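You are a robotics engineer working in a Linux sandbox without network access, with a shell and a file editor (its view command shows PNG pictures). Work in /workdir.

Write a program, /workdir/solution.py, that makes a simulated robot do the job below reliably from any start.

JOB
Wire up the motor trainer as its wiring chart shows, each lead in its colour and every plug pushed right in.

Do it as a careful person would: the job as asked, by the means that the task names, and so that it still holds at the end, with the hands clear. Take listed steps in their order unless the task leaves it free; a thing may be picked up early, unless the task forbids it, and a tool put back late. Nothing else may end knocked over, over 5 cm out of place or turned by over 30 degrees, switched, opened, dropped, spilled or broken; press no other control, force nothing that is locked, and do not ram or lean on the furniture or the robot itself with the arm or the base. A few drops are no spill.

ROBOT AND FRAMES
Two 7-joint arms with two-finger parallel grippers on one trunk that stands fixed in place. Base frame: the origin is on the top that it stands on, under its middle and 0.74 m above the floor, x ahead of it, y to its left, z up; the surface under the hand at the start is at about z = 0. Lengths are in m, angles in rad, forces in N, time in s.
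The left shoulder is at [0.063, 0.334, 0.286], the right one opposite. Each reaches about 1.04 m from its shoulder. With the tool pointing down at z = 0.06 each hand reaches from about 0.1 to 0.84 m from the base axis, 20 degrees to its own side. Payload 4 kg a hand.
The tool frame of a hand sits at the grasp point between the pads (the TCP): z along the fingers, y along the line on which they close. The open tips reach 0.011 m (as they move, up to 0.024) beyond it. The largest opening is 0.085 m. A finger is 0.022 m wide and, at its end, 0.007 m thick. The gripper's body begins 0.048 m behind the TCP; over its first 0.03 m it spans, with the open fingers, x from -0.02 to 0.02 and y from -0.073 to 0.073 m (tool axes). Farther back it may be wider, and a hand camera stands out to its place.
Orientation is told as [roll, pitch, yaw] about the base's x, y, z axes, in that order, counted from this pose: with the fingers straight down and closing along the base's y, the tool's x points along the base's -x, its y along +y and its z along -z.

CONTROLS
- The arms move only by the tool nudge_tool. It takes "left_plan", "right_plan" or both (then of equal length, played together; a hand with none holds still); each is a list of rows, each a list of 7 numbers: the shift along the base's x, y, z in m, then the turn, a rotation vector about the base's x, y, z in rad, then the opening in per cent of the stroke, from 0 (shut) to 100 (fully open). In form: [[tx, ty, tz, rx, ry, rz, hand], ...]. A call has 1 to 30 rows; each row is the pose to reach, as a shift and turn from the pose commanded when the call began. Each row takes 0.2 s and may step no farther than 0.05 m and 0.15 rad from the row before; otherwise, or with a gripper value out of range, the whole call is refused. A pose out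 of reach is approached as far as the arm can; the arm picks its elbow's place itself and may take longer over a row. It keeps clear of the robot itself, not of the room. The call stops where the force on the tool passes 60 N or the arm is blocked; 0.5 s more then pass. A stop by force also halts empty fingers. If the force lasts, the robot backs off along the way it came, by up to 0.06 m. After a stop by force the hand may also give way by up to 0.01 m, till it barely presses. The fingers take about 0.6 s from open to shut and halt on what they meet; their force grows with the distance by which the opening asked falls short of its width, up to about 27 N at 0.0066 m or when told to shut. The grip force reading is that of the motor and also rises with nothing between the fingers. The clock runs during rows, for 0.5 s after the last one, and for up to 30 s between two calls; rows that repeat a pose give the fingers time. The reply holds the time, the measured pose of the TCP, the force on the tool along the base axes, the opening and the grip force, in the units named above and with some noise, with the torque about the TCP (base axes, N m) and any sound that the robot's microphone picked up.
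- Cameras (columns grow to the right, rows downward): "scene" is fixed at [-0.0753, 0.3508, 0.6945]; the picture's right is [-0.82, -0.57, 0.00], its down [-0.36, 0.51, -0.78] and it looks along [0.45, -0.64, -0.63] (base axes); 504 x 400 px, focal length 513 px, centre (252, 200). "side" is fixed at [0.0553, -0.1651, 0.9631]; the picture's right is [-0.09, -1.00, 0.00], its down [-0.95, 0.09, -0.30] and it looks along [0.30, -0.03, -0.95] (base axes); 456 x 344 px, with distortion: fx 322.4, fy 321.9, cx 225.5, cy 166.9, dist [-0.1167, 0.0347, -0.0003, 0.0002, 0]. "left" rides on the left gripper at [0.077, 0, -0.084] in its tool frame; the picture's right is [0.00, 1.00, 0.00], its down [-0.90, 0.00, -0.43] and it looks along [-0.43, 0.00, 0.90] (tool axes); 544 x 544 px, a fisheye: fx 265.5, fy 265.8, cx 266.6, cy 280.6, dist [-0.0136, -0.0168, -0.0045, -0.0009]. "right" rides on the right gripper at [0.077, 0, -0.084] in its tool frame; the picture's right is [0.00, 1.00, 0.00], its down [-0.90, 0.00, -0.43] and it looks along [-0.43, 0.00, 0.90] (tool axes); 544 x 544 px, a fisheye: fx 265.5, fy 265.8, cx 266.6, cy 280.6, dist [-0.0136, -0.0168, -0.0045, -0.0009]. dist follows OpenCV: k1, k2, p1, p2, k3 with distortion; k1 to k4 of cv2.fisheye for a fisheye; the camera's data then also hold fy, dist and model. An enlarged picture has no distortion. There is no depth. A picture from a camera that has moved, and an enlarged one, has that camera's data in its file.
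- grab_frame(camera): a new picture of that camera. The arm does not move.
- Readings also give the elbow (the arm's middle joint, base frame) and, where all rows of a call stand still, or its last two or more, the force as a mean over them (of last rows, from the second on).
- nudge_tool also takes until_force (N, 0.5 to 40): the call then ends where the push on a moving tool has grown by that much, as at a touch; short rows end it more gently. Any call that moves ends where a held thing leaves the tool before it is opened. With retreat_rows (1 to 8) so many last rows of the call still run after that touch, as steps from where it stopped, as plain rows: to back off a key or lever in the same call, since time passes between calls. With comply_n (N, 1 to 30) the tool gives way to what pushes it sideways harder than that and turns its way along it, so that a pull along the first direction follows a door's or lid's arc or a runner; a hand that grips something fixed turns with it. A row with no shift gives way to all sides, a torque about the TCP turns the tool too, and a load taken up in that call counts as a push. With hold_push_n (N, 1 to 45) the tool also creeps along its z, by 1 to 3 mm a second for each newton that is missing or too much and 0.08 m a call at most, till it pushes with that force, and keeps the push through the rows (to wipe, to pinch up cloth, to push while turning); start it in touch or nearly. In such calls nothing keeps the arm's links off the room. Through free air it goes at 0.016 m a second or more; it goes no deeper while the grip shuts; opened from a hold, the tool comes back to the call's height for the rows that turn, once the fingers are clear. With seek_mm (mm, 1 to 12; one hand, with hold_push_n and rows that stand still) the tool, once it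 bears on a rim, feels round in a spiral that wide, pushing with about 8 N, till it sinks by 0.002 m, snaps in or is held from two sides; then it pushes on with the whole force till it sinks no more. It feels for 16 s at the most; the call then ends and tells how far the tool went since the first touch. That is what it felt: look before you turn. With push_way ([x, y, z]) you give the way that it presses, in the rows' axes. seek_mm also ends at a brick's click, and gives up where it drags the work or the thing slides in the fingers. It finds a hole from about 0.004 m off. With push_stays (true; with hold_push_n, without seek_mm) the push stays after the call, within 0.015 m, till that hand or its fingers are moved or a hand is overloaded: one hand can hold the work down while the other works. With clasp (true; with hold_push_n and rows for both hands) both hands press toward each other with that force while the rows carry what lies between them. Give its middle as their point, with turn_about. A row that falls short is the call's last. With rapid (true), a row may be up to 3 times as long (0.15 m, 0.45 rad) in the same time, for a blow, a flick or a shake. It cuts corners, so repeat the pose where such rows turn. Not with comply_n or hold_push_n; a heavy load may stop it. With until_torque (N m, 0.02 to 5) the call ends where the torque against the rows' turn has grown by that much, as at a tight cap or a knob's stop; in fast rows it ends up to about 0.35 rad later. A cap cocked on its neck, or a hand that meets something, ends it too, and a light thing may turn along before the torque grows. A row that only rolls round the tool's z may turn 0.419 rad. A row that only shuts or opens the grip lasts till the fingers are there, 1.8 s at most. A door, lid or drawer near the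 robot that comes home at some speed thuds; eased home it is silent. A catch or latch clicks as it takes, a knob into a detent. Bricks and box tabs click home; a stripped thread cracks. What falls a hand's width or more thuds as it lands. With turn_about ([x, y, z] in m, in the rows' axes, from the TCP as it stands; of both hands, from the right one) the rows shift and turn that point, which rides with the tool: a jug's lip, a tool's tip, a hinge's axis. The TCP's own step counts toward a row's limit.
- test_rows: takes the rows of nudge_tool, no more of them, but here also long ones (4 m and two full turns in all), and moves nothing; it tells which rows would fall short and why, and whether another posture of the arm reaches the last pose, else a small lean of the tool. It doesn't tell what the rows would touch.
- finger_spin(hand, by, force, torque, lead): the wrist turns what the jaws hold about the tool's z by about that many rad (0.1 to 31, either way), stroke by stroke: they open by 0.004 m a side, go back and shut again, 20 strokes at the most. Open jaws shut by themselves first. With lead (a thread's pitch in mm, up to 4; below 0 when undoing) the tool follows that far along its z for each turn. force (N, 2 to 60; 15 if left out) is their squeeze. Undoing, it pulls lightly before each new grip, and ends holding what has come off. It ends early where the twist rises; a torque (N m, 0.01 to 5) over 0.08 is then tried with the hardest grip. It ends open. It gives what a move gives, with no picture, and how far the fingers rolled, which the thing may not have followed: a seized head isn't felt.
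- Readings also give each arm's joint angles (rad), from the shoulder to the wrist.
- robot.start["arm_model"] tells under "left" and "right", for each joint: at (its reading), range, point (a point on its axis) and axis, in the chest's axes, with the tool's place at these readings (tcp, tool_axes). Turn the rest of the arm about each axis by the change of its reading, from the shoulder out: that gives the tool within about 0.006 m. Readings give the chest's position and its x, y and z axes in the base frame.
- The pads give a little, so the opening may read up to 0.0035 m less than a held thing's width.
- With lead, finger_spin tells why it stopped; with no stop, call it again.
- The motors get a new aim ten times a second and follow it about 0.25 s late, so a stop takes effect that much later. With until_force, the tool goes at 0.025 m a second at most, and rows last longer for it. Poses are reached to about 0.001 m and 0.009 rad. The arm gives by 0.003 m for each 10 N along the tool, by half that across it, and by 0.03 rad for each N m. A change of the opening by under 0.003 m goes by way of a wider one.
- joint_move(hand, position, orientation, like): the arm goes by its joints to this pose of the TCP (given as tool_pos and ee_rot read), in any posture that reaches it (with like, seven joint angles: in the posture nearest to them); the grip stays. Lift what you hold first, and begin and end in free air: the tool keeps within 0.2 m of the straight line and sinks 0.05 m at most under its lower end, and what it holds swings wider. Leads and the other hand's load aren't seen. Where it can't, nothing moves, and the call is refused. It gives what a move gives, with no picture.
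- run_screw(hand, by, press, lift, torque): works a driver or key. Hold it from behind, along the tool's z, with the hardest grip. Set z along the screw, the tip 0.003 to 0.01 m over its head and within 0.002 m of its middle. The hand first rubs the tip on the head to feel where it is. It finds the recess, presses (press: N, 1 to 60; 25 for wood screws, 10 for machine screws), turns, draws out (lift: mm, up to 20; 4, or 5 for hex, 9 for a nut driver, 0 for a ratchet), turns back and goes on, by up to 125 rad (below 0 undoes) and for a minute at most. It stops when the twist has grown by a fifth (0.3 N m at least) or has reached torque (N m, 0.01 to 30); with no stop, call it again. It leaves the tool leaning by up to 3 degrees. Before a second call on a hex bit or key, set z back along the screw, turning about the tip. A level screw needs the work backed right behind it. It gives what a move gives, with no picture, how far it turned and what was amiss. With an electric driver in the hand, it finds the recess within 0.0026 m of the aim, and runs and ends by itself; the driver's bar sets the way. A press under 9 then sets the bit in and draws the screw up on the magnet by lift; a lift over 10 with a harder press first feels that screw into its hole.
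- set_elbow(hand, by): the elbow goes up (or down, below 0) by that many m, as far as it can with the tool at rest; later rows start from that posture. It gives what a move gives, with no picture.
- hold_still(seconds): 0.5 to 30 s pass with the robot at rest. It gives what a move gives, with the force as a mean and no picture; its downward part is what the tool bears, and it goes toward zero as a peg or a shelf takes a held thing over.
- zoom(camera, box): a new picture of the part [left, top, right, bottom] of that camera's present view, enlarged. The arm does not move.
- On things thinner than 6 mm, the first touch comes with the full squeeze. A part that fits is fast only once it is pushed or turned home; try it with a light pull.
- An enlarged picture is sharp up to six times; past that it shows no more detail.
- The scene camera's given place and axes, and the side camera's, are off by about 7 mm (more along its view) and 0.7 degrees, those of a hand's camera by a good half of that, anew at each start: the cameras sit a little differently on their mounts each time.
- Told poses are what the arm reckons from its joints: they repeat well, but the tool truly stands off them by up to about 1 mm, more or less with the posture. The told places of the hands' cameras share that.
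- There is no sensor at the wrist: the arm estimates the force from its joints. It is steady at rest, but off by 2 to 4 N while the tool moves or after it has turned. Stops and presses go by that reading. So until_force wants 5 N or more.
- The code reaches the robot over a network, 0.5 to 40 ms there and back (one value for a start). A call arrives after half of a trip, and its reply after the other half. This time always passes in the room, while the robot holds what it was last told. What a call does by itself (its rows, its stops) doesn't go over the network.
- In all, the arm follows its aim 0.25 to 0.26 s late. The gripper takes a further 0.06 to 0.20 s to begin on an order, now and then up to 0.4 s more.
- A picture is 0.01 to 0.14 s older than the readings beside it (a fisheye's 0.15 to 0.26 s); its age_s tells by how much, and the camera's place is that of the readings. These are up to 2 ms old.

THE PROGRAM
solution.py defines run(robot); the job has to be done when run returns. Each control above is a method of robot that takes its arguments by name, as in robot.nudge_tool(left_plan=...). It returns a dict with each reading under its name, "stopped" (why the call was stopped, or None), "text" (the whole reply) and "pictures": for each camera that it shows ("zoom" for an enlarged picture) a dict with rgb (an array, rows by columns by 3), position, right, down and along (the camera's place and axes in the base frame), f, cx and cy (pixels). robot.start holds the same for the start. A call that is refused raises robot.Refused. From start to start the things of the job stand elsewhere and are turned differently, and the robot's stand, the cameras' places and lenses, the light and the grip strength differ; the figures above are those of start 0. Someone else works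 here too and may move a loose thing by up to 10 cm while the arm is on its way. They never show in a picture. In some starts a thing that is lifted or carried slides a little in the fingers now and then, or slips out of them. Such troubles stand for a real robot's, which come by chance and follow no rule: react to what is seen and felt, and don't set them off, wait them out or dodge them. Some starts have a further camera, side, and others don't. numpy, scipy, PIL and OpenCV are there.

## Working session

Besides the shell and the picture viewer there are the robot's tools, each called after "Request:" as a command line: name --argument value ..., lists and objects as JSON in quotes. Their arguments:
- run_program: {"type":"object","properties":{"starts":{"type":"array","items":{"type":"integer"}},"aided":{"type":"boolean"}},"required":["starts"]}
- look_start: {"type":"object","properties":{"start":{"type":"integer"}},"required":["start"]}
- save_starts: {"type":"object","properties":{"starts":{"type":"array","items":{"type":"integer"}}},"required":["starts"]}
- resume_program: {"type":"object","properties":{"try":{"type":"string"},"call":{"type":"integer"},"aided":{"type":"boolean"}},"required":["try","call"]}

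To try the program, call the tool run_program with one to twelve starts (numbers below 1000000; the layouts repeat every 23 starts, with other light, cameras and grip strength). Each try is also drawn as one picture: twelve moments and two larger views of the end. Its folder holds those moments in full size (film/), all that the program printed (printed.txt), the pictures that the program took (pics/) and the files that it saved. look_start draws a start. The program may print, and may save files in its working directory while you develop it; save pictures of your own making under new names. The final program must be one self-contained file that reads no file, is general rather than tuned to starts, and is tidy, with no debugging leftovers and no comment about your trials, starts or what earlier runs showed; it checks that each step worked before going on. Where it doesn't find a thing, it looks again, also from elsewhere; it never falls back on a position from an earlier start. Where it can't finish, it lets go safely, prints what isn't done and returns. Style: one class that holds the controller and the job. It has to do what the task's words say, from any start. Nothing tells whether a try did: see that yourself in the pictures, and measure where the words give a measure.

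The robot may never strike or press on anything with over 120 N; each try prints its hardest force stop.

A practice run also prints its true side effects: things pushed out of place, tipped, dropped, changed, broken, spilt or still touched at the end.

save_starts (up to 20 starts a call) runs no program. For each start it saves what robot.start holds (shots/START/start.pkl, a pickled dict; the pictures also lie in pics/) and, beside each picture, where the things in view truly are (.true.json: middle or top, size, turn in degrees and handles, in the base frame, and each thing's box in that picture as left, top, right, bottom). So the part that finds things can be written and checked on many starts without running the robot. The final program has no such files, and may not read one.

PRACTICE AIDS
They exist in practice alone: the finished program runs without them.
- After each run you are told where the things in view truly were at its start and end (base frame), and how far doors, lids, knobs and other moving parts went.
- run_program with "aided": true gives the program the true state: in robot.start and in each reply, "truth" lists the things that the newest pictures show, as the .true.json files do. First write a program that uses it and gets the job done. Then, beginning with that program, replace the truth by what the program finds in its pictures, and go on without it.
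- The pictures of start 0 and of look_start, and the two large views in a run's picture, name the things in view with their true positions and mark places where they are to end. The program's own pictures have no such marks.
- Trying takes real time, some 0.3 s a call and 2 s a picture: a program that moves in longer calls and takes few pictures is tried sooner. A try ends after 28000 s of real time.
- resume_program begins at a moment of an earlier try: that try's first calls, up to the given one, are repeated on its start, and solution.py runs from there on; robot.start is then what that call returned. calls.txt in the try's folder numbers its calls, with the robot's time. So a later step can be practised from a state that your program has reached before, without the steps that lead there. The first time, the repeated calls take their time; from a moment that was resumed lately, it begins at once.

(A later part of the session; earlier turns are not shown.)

```bash
cd /workdir; sed -n 830,1300p dev/main.py; cat dev/wrap.py; cat dev/mk.sh
```

```text
        tool = heading_frame(yaw_of(plug.frame), lean) @ heading_frame(np.pi * flipped) @ DOWN
        point = plug.centre + plug.frame[:, 0] * place
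        tips = max(point[2] - PLUG_HALF - 0.001, self.at(0, 0, least_height + FINGER_HALF_WIDTH * abs(np.sin(lean)))[2])
        return point + tool[:, 2] * ((tips - point[2]) / tool[2, 2] - FINGER_REACH), tool

    @staticmethod
    def backed_off(pose, rise, shift=0.0):
        """A pose drawn back along the fingers until it is so much higher, and shifted."""
        return pose[0] + pose[1][:, 2] * rise / pose[1][2, 2] + shift, pose[1]

    @staticmethod
    def holding(grip, centre, frame):
        """The tool's pose that puts a held plug (its centre and axes in the tool's frame) at a pose."""
        tool = frame @ grip[1].T
        return centre - tool @ grip[0], tool

    def carry_path(self, grip, pose, name):
        """From the bench, over the other leads, to just before a socket."""
        x, y, _ = self.in_trainer(pose[0] + pose[1] @ grip[0])
        start = np.array([min(x, -0.055), y, CARRY_HEIGHT])
        end = np.array([-PLUG_TIP - STAND_OFF, SOCKETS[name], CARRY_HEIGHT])
        yaw = yaw_of(self.facing().T @ pose[1] @ grip[1])
        path = [(pose[0] + 0.008 * UP, pose[1])]
        path += [self.holding(grip, self.at(*(start + (end - start) * k)), self.facing(yaw * (1 - k)))
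                 for k in np.linspace(0, 1, 4)]
        return path + [self.holding(grip, self.at(*end[:2], SOCKET_HEIGHT), self.facing())]

    def aside_path(self, grip, pose, name, share):
        """Along the bench, away from the trainer, and some share of the way round toward facing the socket."""
        start = self.in_trainer(pose[0] + pose[1] @ grip[0])
        end = np.array([np.clip(start[0] - 0.02, -0.13, -0.09),
                        start[1] + share * np.clip(SOCKETS[name] - start[1], -0.04, 0.04), PLUG_HALF])
        yaw = yaw_of(self.facing().T @ pose[1] @ grip[1])
        stages = (((end[0], start[1], start[2] + 0.004), 0), (end + 0.004 * UP, 0.5), (end + 0.004 * UP, 1), (end, 1))
        spins = [(point, heading_frame(-yaw * share * k) @ pose[1]) for point, k in stages]
        return [(self.at(*point) - tool @ grip[0], tool) for point, tool in spins]

    def best_way(self, plug, name, hands, clutter=None, limit=np.inf):
        """The easiest way to take a plug to a socket, or else to set it aside where it is easier to take."""
        tried = [(hand, place) for centre, hand, place in self.failures if np.linalg.norm(centre - plug.centre) < 0.015]
        crowding = area_round(clutter, -12, 12, 18)[:, MAP_REACH] if clutter is not None else np.zeros(2 * MAP_REACH)
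        options = []
        for hand in hands:
            for place in BODY_PLACES + TAIL_PLACES:
                cost = (0.7 * (hand != self.hand) + 60 * abs(place - BODY_PLACES[0])
                        + 0.004 * crowding[MAP_REACH + round(place * 1000)]
                        + sum((h == hand) + 2 * (abs(p - place) < 0.005) for h, p in tried))
                for lean in (0.0, -0.15, -0.3, 0.15):
                    if place in BODY_PLACES:
                        options.append(Way(cost + 3 * abs(lean), hand, place, lean, False, None, None))
                    options += [Way(cost + 3 * abs(lean) + 5 + 0.3 * flipped - share, hand, place, lean, flipped, share, None)
                                for flipped in (False, True) for share in (1.0, 0.5, 0.0)]
        best, efforts = None, {}
        for way in sorted(options, key=lambda option: option.cost):
            if way.cost >= limit:
                break
            grasp = self.grasp_pose(plug, way.place, way.lean, way.flipped)
            path = [self.backed_off(grasp, SAFE_HEIGHT - grasp[0][2]), grasp]
            kind = way.hand, way.lean, way.flipped, way.aside
            if efforts.get(kind) == np.inf or not self.is_clear(path[::-1], READY_OPENING):
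                continue
            grip = grasp[1].T @ (plug.centre - grasp[0]), grasp[1].T @ plug.frame
            if way.aside is None:
                path += self.carry_path(grip, grasp, name)
                path.append(self.holding(grip, self.socket(name) - self.facing()[:, 0] * PLUG_FRONT, self.facing()))
            else:
                path += self.aside_path(grip, grasp, name, way.aside)
            if not self.is_clear(path[3:], 2 * PLUG_HALF):
                continue
            if kind not in efforts:
                efforts[kind] = self.best_posture(way.hand, path)[0]
            if way.cost + efforts[kind] < limit:
                limit = way.cost + efforts[kind]
                best = way._replace(cost=limit, path=path)
        return best

    def hindrance(self, plug, name):
        """What speaks against taking this plug to this socket next."""
        y, target = self.in_trainer(plug.centre)[1], SOCKETS[name]
        names = self.open_sockets(plug.colour)
        cost = 0.3 * len(names) + 6 * max(0.9 - plug.score, 0) + 2 * abs(y - target)
        for other in self.loose:
            if other is plug:
                continue
            other_x, other_y, _ = self.in_trainer(other.centre)
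            cost += 1.5 * np.exp(-((other_y - target) / 0.025) ** 2) * np.clip((other_x + 0.15) / 0.1, 0.2, 1)
            cost += ((other_y - y) * (target - other_y) > 0) * (1.0 if other.colour == plug.colour else 0.3)
            if other.colour == plug.colour:
                on_left = (plug.centre - other.centre) @ (plug.frame[:, 1] + other.frame[:, 1]) > 0
                cost += 4 * (on_left != (target == max(SOCKETS[n] for n in names)))
                cost += 10 * max(abs(y - other_y) - abs(target - other_y), 0)
        return cost

    def choose_move(self):
        """The plug, the socket and the hand for the next step."""
        moves = [(self.hindrance(plug, name), plug, name) for plug in self.loose for name in self.open_sockets(plug.colour)]
        best, limit = None, np.inf
        for cost, plug, name in sorted(moves, key=lambda move: move[0]):
            way = self.best_way(plug, name, self.ready, limit=limit - cost)
            if way:
                best, limit = (plug, name, way), cost + way.cost
        if not best:
            raise Setback("neither arm reaches a loose plug")
        return best

    def choose_landing(self, plug, way, clutter):
        """Where the fingers come down on free bench, as shifts from the grasp: along the plug, and to its side.

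        From there they push stray cables aside, so that none is caught between them.
        """
        level, row = heading_frame(yaw_of(plug.frame)), MAP_REACH + round(way.place * 1000)
        under_open, under_shut = area_round(clutter, -13, 13, 19), area_round(clutter, -13, 13, 11)
        options = []
        for along in range(-44, 45, 2):
            cost = 0.5 * abs(along) + 5 * (along != 0)
            options.append((cost + under_open[row + along, MAP_REACH], along, 0))
            options += [(cost + 15 + abs(side) + 0.3 * under_open[row + along, MAP_REACH]
                         + under_shut[row + along, MAP_REACH + side], along, side)
                        for side in (-34, -28, -22, -16, -10, -5, 5, 10, 16, 22, 28, 34)]
        grasp = way.path[1]
        for _, along, side in sorted(options):
            slide, sweep = level[:, 0] * along / 1000, level[:, 1] * side / 1000
            descent = [self.backed_off(grasp, rise, slide + sweep) for rise in (0.07, 0.014)]
            if (self.is_clear([grasp, self.backed_off(grasp, 0, slide), self.backed_off(grasp, 0.014, slide)], READY_OPENING)
                    and self.is_clear(descent + [self.backed_off(grasp, 0.014, slide)], 0 if side else READY_OPENING)):
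                return slide, sweep

    def choose_exit(self, plug, way, clutter):
        """The shift along the bench that brings a grasped plug out from under cables and seated plugs."""
        x, y, _ = np.moveaxis(self.in_trainer(self.map_grid(plug)), -1, 0)
        fixed = (x > 0.003) & (np.abs(y) < 0.23)
        for name in self.seated:
            fixed |= (np.abs(y - SOCKETS[name]) < PLUG_HALF) & (x > PLUG_END - PLUG_FRONT - 0.004)
        above = area_round(clutter + 10 * fixed.astype(np.float32), round(way.place * 1000) - 8, 31, 9)
        level, grasp = heading_frame(yaw_of(plug.frame)), way.path[1]
        options = [(above[MAP_REACH + along, MAP_REACH + side] + 0.8 * np.hypot(along, side), along, side)
                   for along in range(-52, 13, 4) for side in range(-32, 33, 4)]
        for _, along, side in sorted(options):
            shift = level @ (along, side, 0) / 1000
            if self.is_clear([grasp, self.backed_off(grasp, 0, shift)], 2 * PLUG_HALF):
                return shift
        return np.zeros(3)

    # ---------------------------------------------------------------- handling

    def feel_down(self, pose):
        """Lower the fingers gently; they may stop just short, on a cable."""
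        if not self.move(pose, speed=0.025, until_force=6) and self.pose(self.hand)[0][2] > pose[0][2] + 0.003:
            raise Setback("the fingers met something beside the plug")

    def pick(self, plug, way, clutter):
        """Take hold of a lying plug.  Gives its centre and axes in the tool's frame."""
        slide, sweep = self.choose_landing(plug, way, clutter)
        crowded = area_round(clutter, -13, 13, 18)[:, MAP_REACH]
        rows = MAP_REACH + np.round(1000 * (way.place + np.array([0, slide @ plug.frame[:, 0]]))).astype(int)
        over_cables = crowded[rows].max() > 8 and way.place in BODY_PLACES
        grasp = self.grasp_pose(plug, way.place, way.lean, way.flipped, 0.0042 if over_cables else 0.002)
        self.go_to(*way.path)
        self.must_move(self.backed_off(grasp, 0.07, slide + sweep), self.backed_off(grasp, 0.045, slide + sweep),
                       opening=0.001 if sweep.any() else READY_OPENING, settle=2)
        if sweep.any():
            self.feel_down(self.backed_off(grasp, 0.0125, slide + sweep))
            self.must_move(self.backed_off(grasp, 0.0125, slide), speed=0.025, until_force=9)
            self.move(opening=READY_OPENING, settle=1)
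        self.feel_down(self.backed_off(grasp, 0, slide))
        if slide.any() and not self.move(grasp, speed=0.025, until_force=9):
            if np.linalg.norm(self.pose(self.hand)[0] - grasp[0]) > 0.004:
                raise Setback("the fingers met something on their way along the plug")
        self.move(opening=0.0, settle=1)
        least, most = (0.0105, 0.0138) if way.place in BODY_PLACES else (0.0015, 0.0138)
        if not least < self.reading[self.hand + "_grip_width"] < most:
            self.move(opening=READY_OPENING, settle=1)
            raise Setback(f"the fingers don't hold the {plug.colour} plug alone")
        position, tool = self.pose(self.hand)
        along, across = tool.T @ plug.frame[:, 0] * (1, 0, 1), np.array([0, -1.0 if way.flipped else 1.0, 0])
        along /= np.linalg.norm(along)
        return tool.T @ (plug.centre - position) * (1, 0, 1), np.c_[along, across, np.cross(along, across)]

    def measure_grip(self, view, colour, grip):
        """The held plug's pose in the tool's frame, as a picture shows it."""
        position, tool = self.pose(self.hand)
        plug = self.best_fit([view], Plug(colour, position + tool @ grip[0], tool @ grip[1], 0), (0.005, 0.0015, 0.0015, 0.08, 0.015))
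        if plug.score < 0.3:
            raise Setback(f"the {colour} plug isn't seen as it should lie between the fingers")
        return tool.T @ (plug.centre - position), tool.T @ plug.frame

    def line_up(self, name, grip):
        """Measure the held plug and its socket until the pin stands square before the hole."""
        square = self.facing()
        hole = self.socket(name)
        for _ in range(3):
            if not self.is_clear([self.holding(grip, hole - square[:, 0] * PLUG_FRONT, square)], 2 * PLUG_HALF):
                raise Setback("the plug is held so that the hand would touch the trainer")
            self.must_move(self.holding(grip, hole - square[:, 0] * (PLUG_TIP + STAND_OFF), square), speed=0.05, settle=2)
            view = self.look_closely(hole + box_corners((-0.075, -0.014, -0.004), (0.004, 0.014, 0.016)) @ square.T)
            before, grip = grip, self.measure_grip(view, WIRING[name], grip)
            seen, share = self.find_disc(view, self.socket(name), 0.004)
            if share > 0.35:
                hole = seen
            if np.linalg.norm(turn_between(before[1], grip[1])) < 0.06 and np.linalg.norm(before[0] - grip[0]) < 0.004:
                break
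        return hole, grip

    def depth(self, grip, hole):
        """How far the held plug's pin is in."""
        position, tool = self.pose(self.hand)
        return (position + tool @ (grip[0] + grip[1][:, 0] * PLUG_TIP) - hole) @ self.facing()[:, 0]

    def insert(self, name, grip):
        square, full = self.facing(), PLUG_TIP - PLUG_FRONT
        way = square[:, 0]
        for _ in range(3):
            hole, grip = self.line_up(name, grip)
            self.must_move(self.holding(grip, hole - way * (PLUG_TIP + 0.004), square), speed=0.05, settle=1)
            self.heard = ""
            self.move(self.shifted(way * (0.004 + full + 0.007)), speed=0.015, until_force=16)
            if "snap" not in self.heard:
                if self.depth(grip, hole) < 0.004:
                    self.move(settle=2, hold_push_n=18, seek_mm=4, push_way=way.tolist())
                else:
                    self.move(self.shifted(way * 0.016), speed=0.015, until_force=24)
            if "snap" in self.heard:
                return
            self.move(self.shifted(-way * (max(self.depth(grip, hole), 0) + STAND_OFF)), speed=0.02)
        self.in_doubt = True
        raise Setback(f"the {WIRING[name]} plug didn't go into {name}")

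    def release(self):
        """Ease off the push, open a little and go up."""
        way = self.facing()[:, 0]
        slack = (self.pose(self.hand)[0] - self.aim[self.hand][0]) @ way + 0.001
        if slack < 0:
            self.move(self.shifted(way * slack), speed=0.05)
        self.open_and_rise()

    def open_and_rise(self):
        if self.opening[self.hand] < 2 * PLUG_HALF:
            self.move(opening=READY_OPENING, settle=1)
        pose = self.aim[self.hand]
        if pose[0][2] < SAFE_HEIGHT:
            self.move(self.backed_off(pose, SAFE_HEIGHT - pose[0][2]))

    def let_go(self):
        """Lay down whatever the fingers hold, clear of the trainer, and go up."""
        hand = self.hand
        if self.opening[hand] == 0 and self.reading[hand + "_grip_width"] > 0.002:
            x, _, z = self.in_trainer(self.pose(hand)[0])
            if z > 0.04:
                self.move(self.shifted(self.facing()[:, 0] * min(-0.1 - x, 0)), speed=0.06)
                self.move(self.shifted(UP * (FINGER_REACH + 0.005 - z)), speed=0.025, until_force=6)
        self.open_and_rise()

    # ----------------------------------------------------------------- the job

    def connect_next(self):
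        """Put one more plug into its socket, or set it aside where it can be taken better."""
        self.survey()
        plug, name, way = self.choose_move()
        try:
            self.use(way.hand)
            plug, clutter = self.examine(plug)
            way = self.best_way(plug, name, [self.hand], clutter) or way._replace(path=None)
            if not way.path:
                raise Setback(f"the {self.hand} hand can't take the {plug.colour} plug")
            grip = self.pick(plug, way, clutter)
            if way.aside is not None:
                self.must_move(*self.aside_path(grip, self.aim[self.hand], name, way.aside), speed=0.04)
                self.open_and_rise()
                raise Setback(f"the {plug.colour} plug had to be set aside first")
            out = self.shifted(self.choose_exit(plug, way, clutter) + 0.002 * UP)
            self.must_move(out, *self.carry_path(grip, out, name), speed=0.07)
            self.insert(name, grip)
        except Setback:
            self.failures.append((plug.centre, way.hand, way.place))
            raise
        self.seated.add(name)
        self.release()
        print(f"the {plug.colour} plug snapped into {name}")

    def press_home(self, name, plug):
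        """Take hold of a plug that stands out of its socket and push it in."""
        way = self.facing()[:, 0]
        grasp = self.grasp_pose(plug._replace(frame=self.facing()), BODY_PLACES[2], 0.0, False)
        end = grasp[0] + way * ((self.socket(name) - plug.centre) @ way - PLUG_FRONT + 0.008), grasp[1]
        self.go_to(self.backed_off(grasp, SAFE_HEIGHT - grasp[0][2]), grasp, end)
        self.must_move(self.backed_off(grasp, 0.025), opening=READY_OPENING, settle=1)
        self.feel_down(grasp)
        self.move(opening=0.0, settle=1)
        self.move(end, speed=0.015, until_force=20)
        self.release()

    def look_at_socket(self, name):
        """The plug of the right colour in a socket and how far it stands out, as seen from where the camera is."""
        square = self.facing()
        home = Plug(WIRING[name], self.socket(name) - square[:, 0] * PLUG_FRONT, square, 0)
        view = self.look_closely(home.centre + box_corners((-0.04, -0.015, 0), (0.02, 0.015, 0)) @ square.T)
        plug = self.best_fit([view], home, (0.005, 0.0007, 0.0007, 0.03, 0.04))
        stray = (plug.centre - home.centre) @ square
        return (plug, -stray[0]) if plug.score > 0.4 and abs(stray[1]) < 0.002 and -0.014 < stray[0] < 0.003 else (None, None)

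    def inspect(self):
        """See which plugs are in their sockets, and press home those that stand out."""
        standing_out = {}
        for side in (1, -1):
            names = [name for name in WIRING if side * SOCKETS[name] > 0]
            middle = np.mean([SOCKETS[name] for name in names])
            for x, y in ((-0.04, middle), (-0.05, middle - side * 0.08), (-0.09, middle + side * 0.05)):
                if not names or not self.go_to_view(self.at(x, y, 0.25)):
                    continue
                for name in list(names):
                    expected = name in self.seated
                    self.seated.discard(name)
                    plug, out = self.look_at_socket(name)
                    if plug or expected:
                        self.seated.add(name)
                    if plug or not expected:
                        names.remove(name)
                    if plug and out > 0.0015:
                        standing_out[name] = plug
            self.seated -= set(names)
        self.in_doubt = False
        for name, plug in standing_out.items():
            print(f"the {plug.colour} plug stands out of {name}")
            if self.presses.count(name) < 2:
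                self.presses.append(name)
                self.in_doubt = True
                self.press_home(name, plug)

    def attempt(self, step, *arguments):
        """Do a step; after a setback, let go safely."""
        try:
            step(*arguments)
        except Setback as setback:
            print(f"setback: {setback}")
            self.let_go()

    def prepare(self):
        """Find the wall and the trainer, and calibrate both hands on it."""
        self.find_wall()
        for shift in (0.0, 0.04, -0.04, 0.08):
            if not self.ready:
                self.attempt(self.find_trainer, shift)
            for hand in ("right", "left"):
                if self.trainer and hand not in self.ready:
                    self.attempt(self.calibrate, hand, shift)

    def next_step(self):
        if self.hand not in self.ready:
            self.use(self.ready[0])
        if self.in_doubt:
            self.inspect()
        else:
            self.connect_next()
            self.in_doubt |= len(self.seated) == len(WIRING)

    def run(self):
        self.prepare()
        for _ in range(MOST_STEPS):
            if not self.ready or (len(self.seated) == len(WIRING) and not self.in_doubt):
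                break
            self.attempt(self.next_step)
        self.attempt(self.park)
        missing = [f"{colour} plug in {name}" for name, colour in WIRING.items() if name not in self.seated]
        if missing or self.in_doubt:
            print("not done: " + ", ".join(missing or ["the last check of the plugs"]))
        else:
            print("all eight plugs are in")


def run(robot):
    TrainerWiring(robot).run()


# ======================= development wrapper (not part of the final program)
import pickle, time, traceback, builtins
LOG=[]
def print(*a): LOG.append(' '.join(map(str,a)))
class Spy:
    def __init__(s, robot):
        s.r=robot; s.start=robot.start; s.Refused=robot.Refused; s.n=0; s.truth=robot.start.get('truth'); s.log=[]
    def __getattr__(s,name):
        def call(**kw):
            try: r=getattr(s.r,name)(**kw)
            except s.Refused as e:
                print('   REFUSED',name,e); raise
            s.n+=1
            if r.get('truth'): s.truth=r['truth']
            if 't' in r:
                h=kw.get('hand') or ('left' if 'left_plan' in kw else 'right')
                ex=[l[:150] for l in r['text'].split('\n') if not l.startswith(('t:','left_','right_','chest','head pan','left joints','right joints'))]
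                op={k:v for k,v in kw.items() if k in('until_force','seek_mm')}
                print(f'   #{s.n} {name[:5]} {h[0]} t={r["t"]}',r[h+'_tool_pos'],r[h+'_ee_rot'],'F',r[h+'_wrist_force'],'w',r[h+'_grip_width'],op or '',('q',r[h+'_joint angles'],np.round(kw['like'],2).tolist()) if name=='joint_move' else '',ex or '')
            else: print(f'   #{s.n} {name}')
            s.log.append((s.n,name,kw,{k:v for k,v in r.items() if k!='pictures'}))
            return r
        return call
def f3(v,k=1000,d=1): return np.round(np.array(v)*k,d).tolist()
class Dbg(TrainerWiring):
    rec=[]
    def keep(s,kind,**kw):
        def slim(v):
            if isinstance(v,dict) and 'rgb' in v: return {**{k:x for k,x in v.items() if k not in('tone','hidden')},'rgb':cv2.imencode('.png',v['rgb'].astype(np.uint8))[1],'hidden':cv2.imencode('.png',v['hidden'])[1],'base':np.log(v['rgb'][0,0]+6)-v['tone'][0,0]}
            if isinstance(v,(list,tuple)): return [slim(x) for x in v]
            return v
        s.rec.append(dict(kind=kind,n=s.robot.n,hand=s.hand,reading={k:v for k,v in s.reading.items() if k!='pictures'},trainer=dict(s.trainer),seated=set(s.seated),truth=s.robot.truth,wall=s.wall,bench=dict(s.bench),mount_error=dict(s.mount_error),**{k:slim(v) for k,v in kw.items()}))
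    def near(s,colour,centre,frame):
        T=[t for t in s.robot.truth or [] if t['name']==colour+' plug']
        if not T: return ''
        c=centre+frame[:,0]*0.002; t=min(T,key=lambda t:np.linalg.norm(t['centre']-c))
        return f"err {f3(frame.T@(c-t['centre']))} yaw {np.degrees(yaw_of(frame)):.1f}/{t['yaw']+90} pitch {-np.degrees(np.arcsin(frame[2,0])):.1f}/{90-t['tilt']} z {t['foot_top_z']}"
    def find_wall(s):
        super().find_wall(); print('wall',round(s.wall,3))
    def calibrate(s,hand,shift):
        print('coarse',f3(s.trainer[hand][0]),yaw_of(s.trainer[hand][1]))
        super().calibrate(hand,shift); print('CAL',s.hand,f3(s.trainer[s.hand][0]),round(yaw_of(s.trainer[s.hand][1]),4),f3(s.mount_error[s.hand]))
    def find_plugs(s,views,*a,**k):
        r=super().find_plugs(views,*a,**k); s.keep('find',views=views,args=a,out=r)
        if len(views)>1:
            for p in r: print('  found',p.colour,round(p.score,2),f3(s.in_trainer(p.centre)[:2],d=0),s.near(*p[:3]))
        return r
    def examine(s,plug):
        s.fits=[]
        try: p,c=super().examine(plug)
        finally:
            for n in (1,2):
                F=[f for f in s.fits if len(f[0])==n]
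                if F:
                    v,a,r=max(F,key=lambda f:f[2].score); s.keep('fit',views=v,args=a,out=r); print(f'  fit{n} {r.colour} score {r.score:.2f}',f3(s.in_trainer(r.centre)),s.near(*r[:3]))
        s.keep('clutter',plug=p,clutter=c); return p,c
    fits=[]
    def fit_plug(s,views,*a,**k):
        r=super().fit_plug(views,*a,**k); s.fits=s.fits[-40:]+[(list(views),a,r)]; return r
    def measure_grip(s,view,colour,grip):
        s.fits=[]
        try: return super().measure_grip(view,colour,grip)
        finally:
            v,a,r=max(s.fits,key=lambda f:f[2].score); s.keep('fit',views=v,args=a,out=r,held=True); print(f'  held {r.colour} score {r.score:.2f}',s.near(*r[:3]))
    def look_at_socket(s,name):
        s.fits=[]; o=super().look_at_socket(name)
        v,a,r=max(s.fits,key=lambda f:f[2].score); s.keep('fit',views=v,args=a,out=r,socket=name); print(f'  socket {name} score {r.score:.2f}',f3(s.in_trainer(r.centre)-[-PLUG_FRONT,SOCKETS[name],SOCKET_HEIGHT]),s.near(*r[:3])); return o
    def choose_move(s):
        t=time.process_time(); p,n,w=super().choose_move(); print('MOVE',p.colour,f3(s.in_trainer(p.centre)[:2],d=0),'yaw %.0f'%np.degrees(yaw_of(p.frame)),'->',n,'hind %.2f'%s.hindrance(p,n),'cost %.2f'%w.cost,w[1:-1],'%.1fs'%(time.process_time()-t)); return p,n,w
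    def choose_landing(s,plug,way,c):
        a,b=super().choose_landing(plug,way,c); print('  WAY %.2f'%way.cost,way[1:-1],'landing',f3(plug.frame.T@(a+b),d=0)[:2]); return a,b
    def choose_exit(s,plug,way,c):
        a=super().choose_exit(plug,way,c); print('  exit',f3(plug.frame.T@a,d=0)[:2]); return a
    def line_up(s,name,grip):
        h,g=super().line_up(name,grip); print('  lineup hole',f3(h-s.socket(name)),'grip',f3(grip[0]),'->',f3(g[0]),'turn',f3(turn_between(grip[1],g[1]),57.3)); return h,g
    def insert(s,name,grip):
        super().insert(name,grip); print('  depth',f3(s.depth(grip,s.socket(name))))
def run(robot):
    spy=Spy(robot); d=Dbg(spy)
    try: d.run()
    finally:
        pickle.dump((d.rec,spy.log),open('rec.pkl','wb')); open('log.txt','w').write('\n'.join(LOG)+'\n')
        builtins.print('\n'.join(l[:110] for l in LOG if l.startswith(('setback','not done','all eight')) or 'stands out' in l)[-900:], '| seeks',sum('seek_mm' in l for l in LOG),'pops',sum('pop' in l for l in LOG),'refused',sum('REFUSED' in l for l in LOG))
#!/bin/bash
cd /workdir; cat dev/main.py dev/wrap.py > solution.py; python3 -m py_compile solution.py
```

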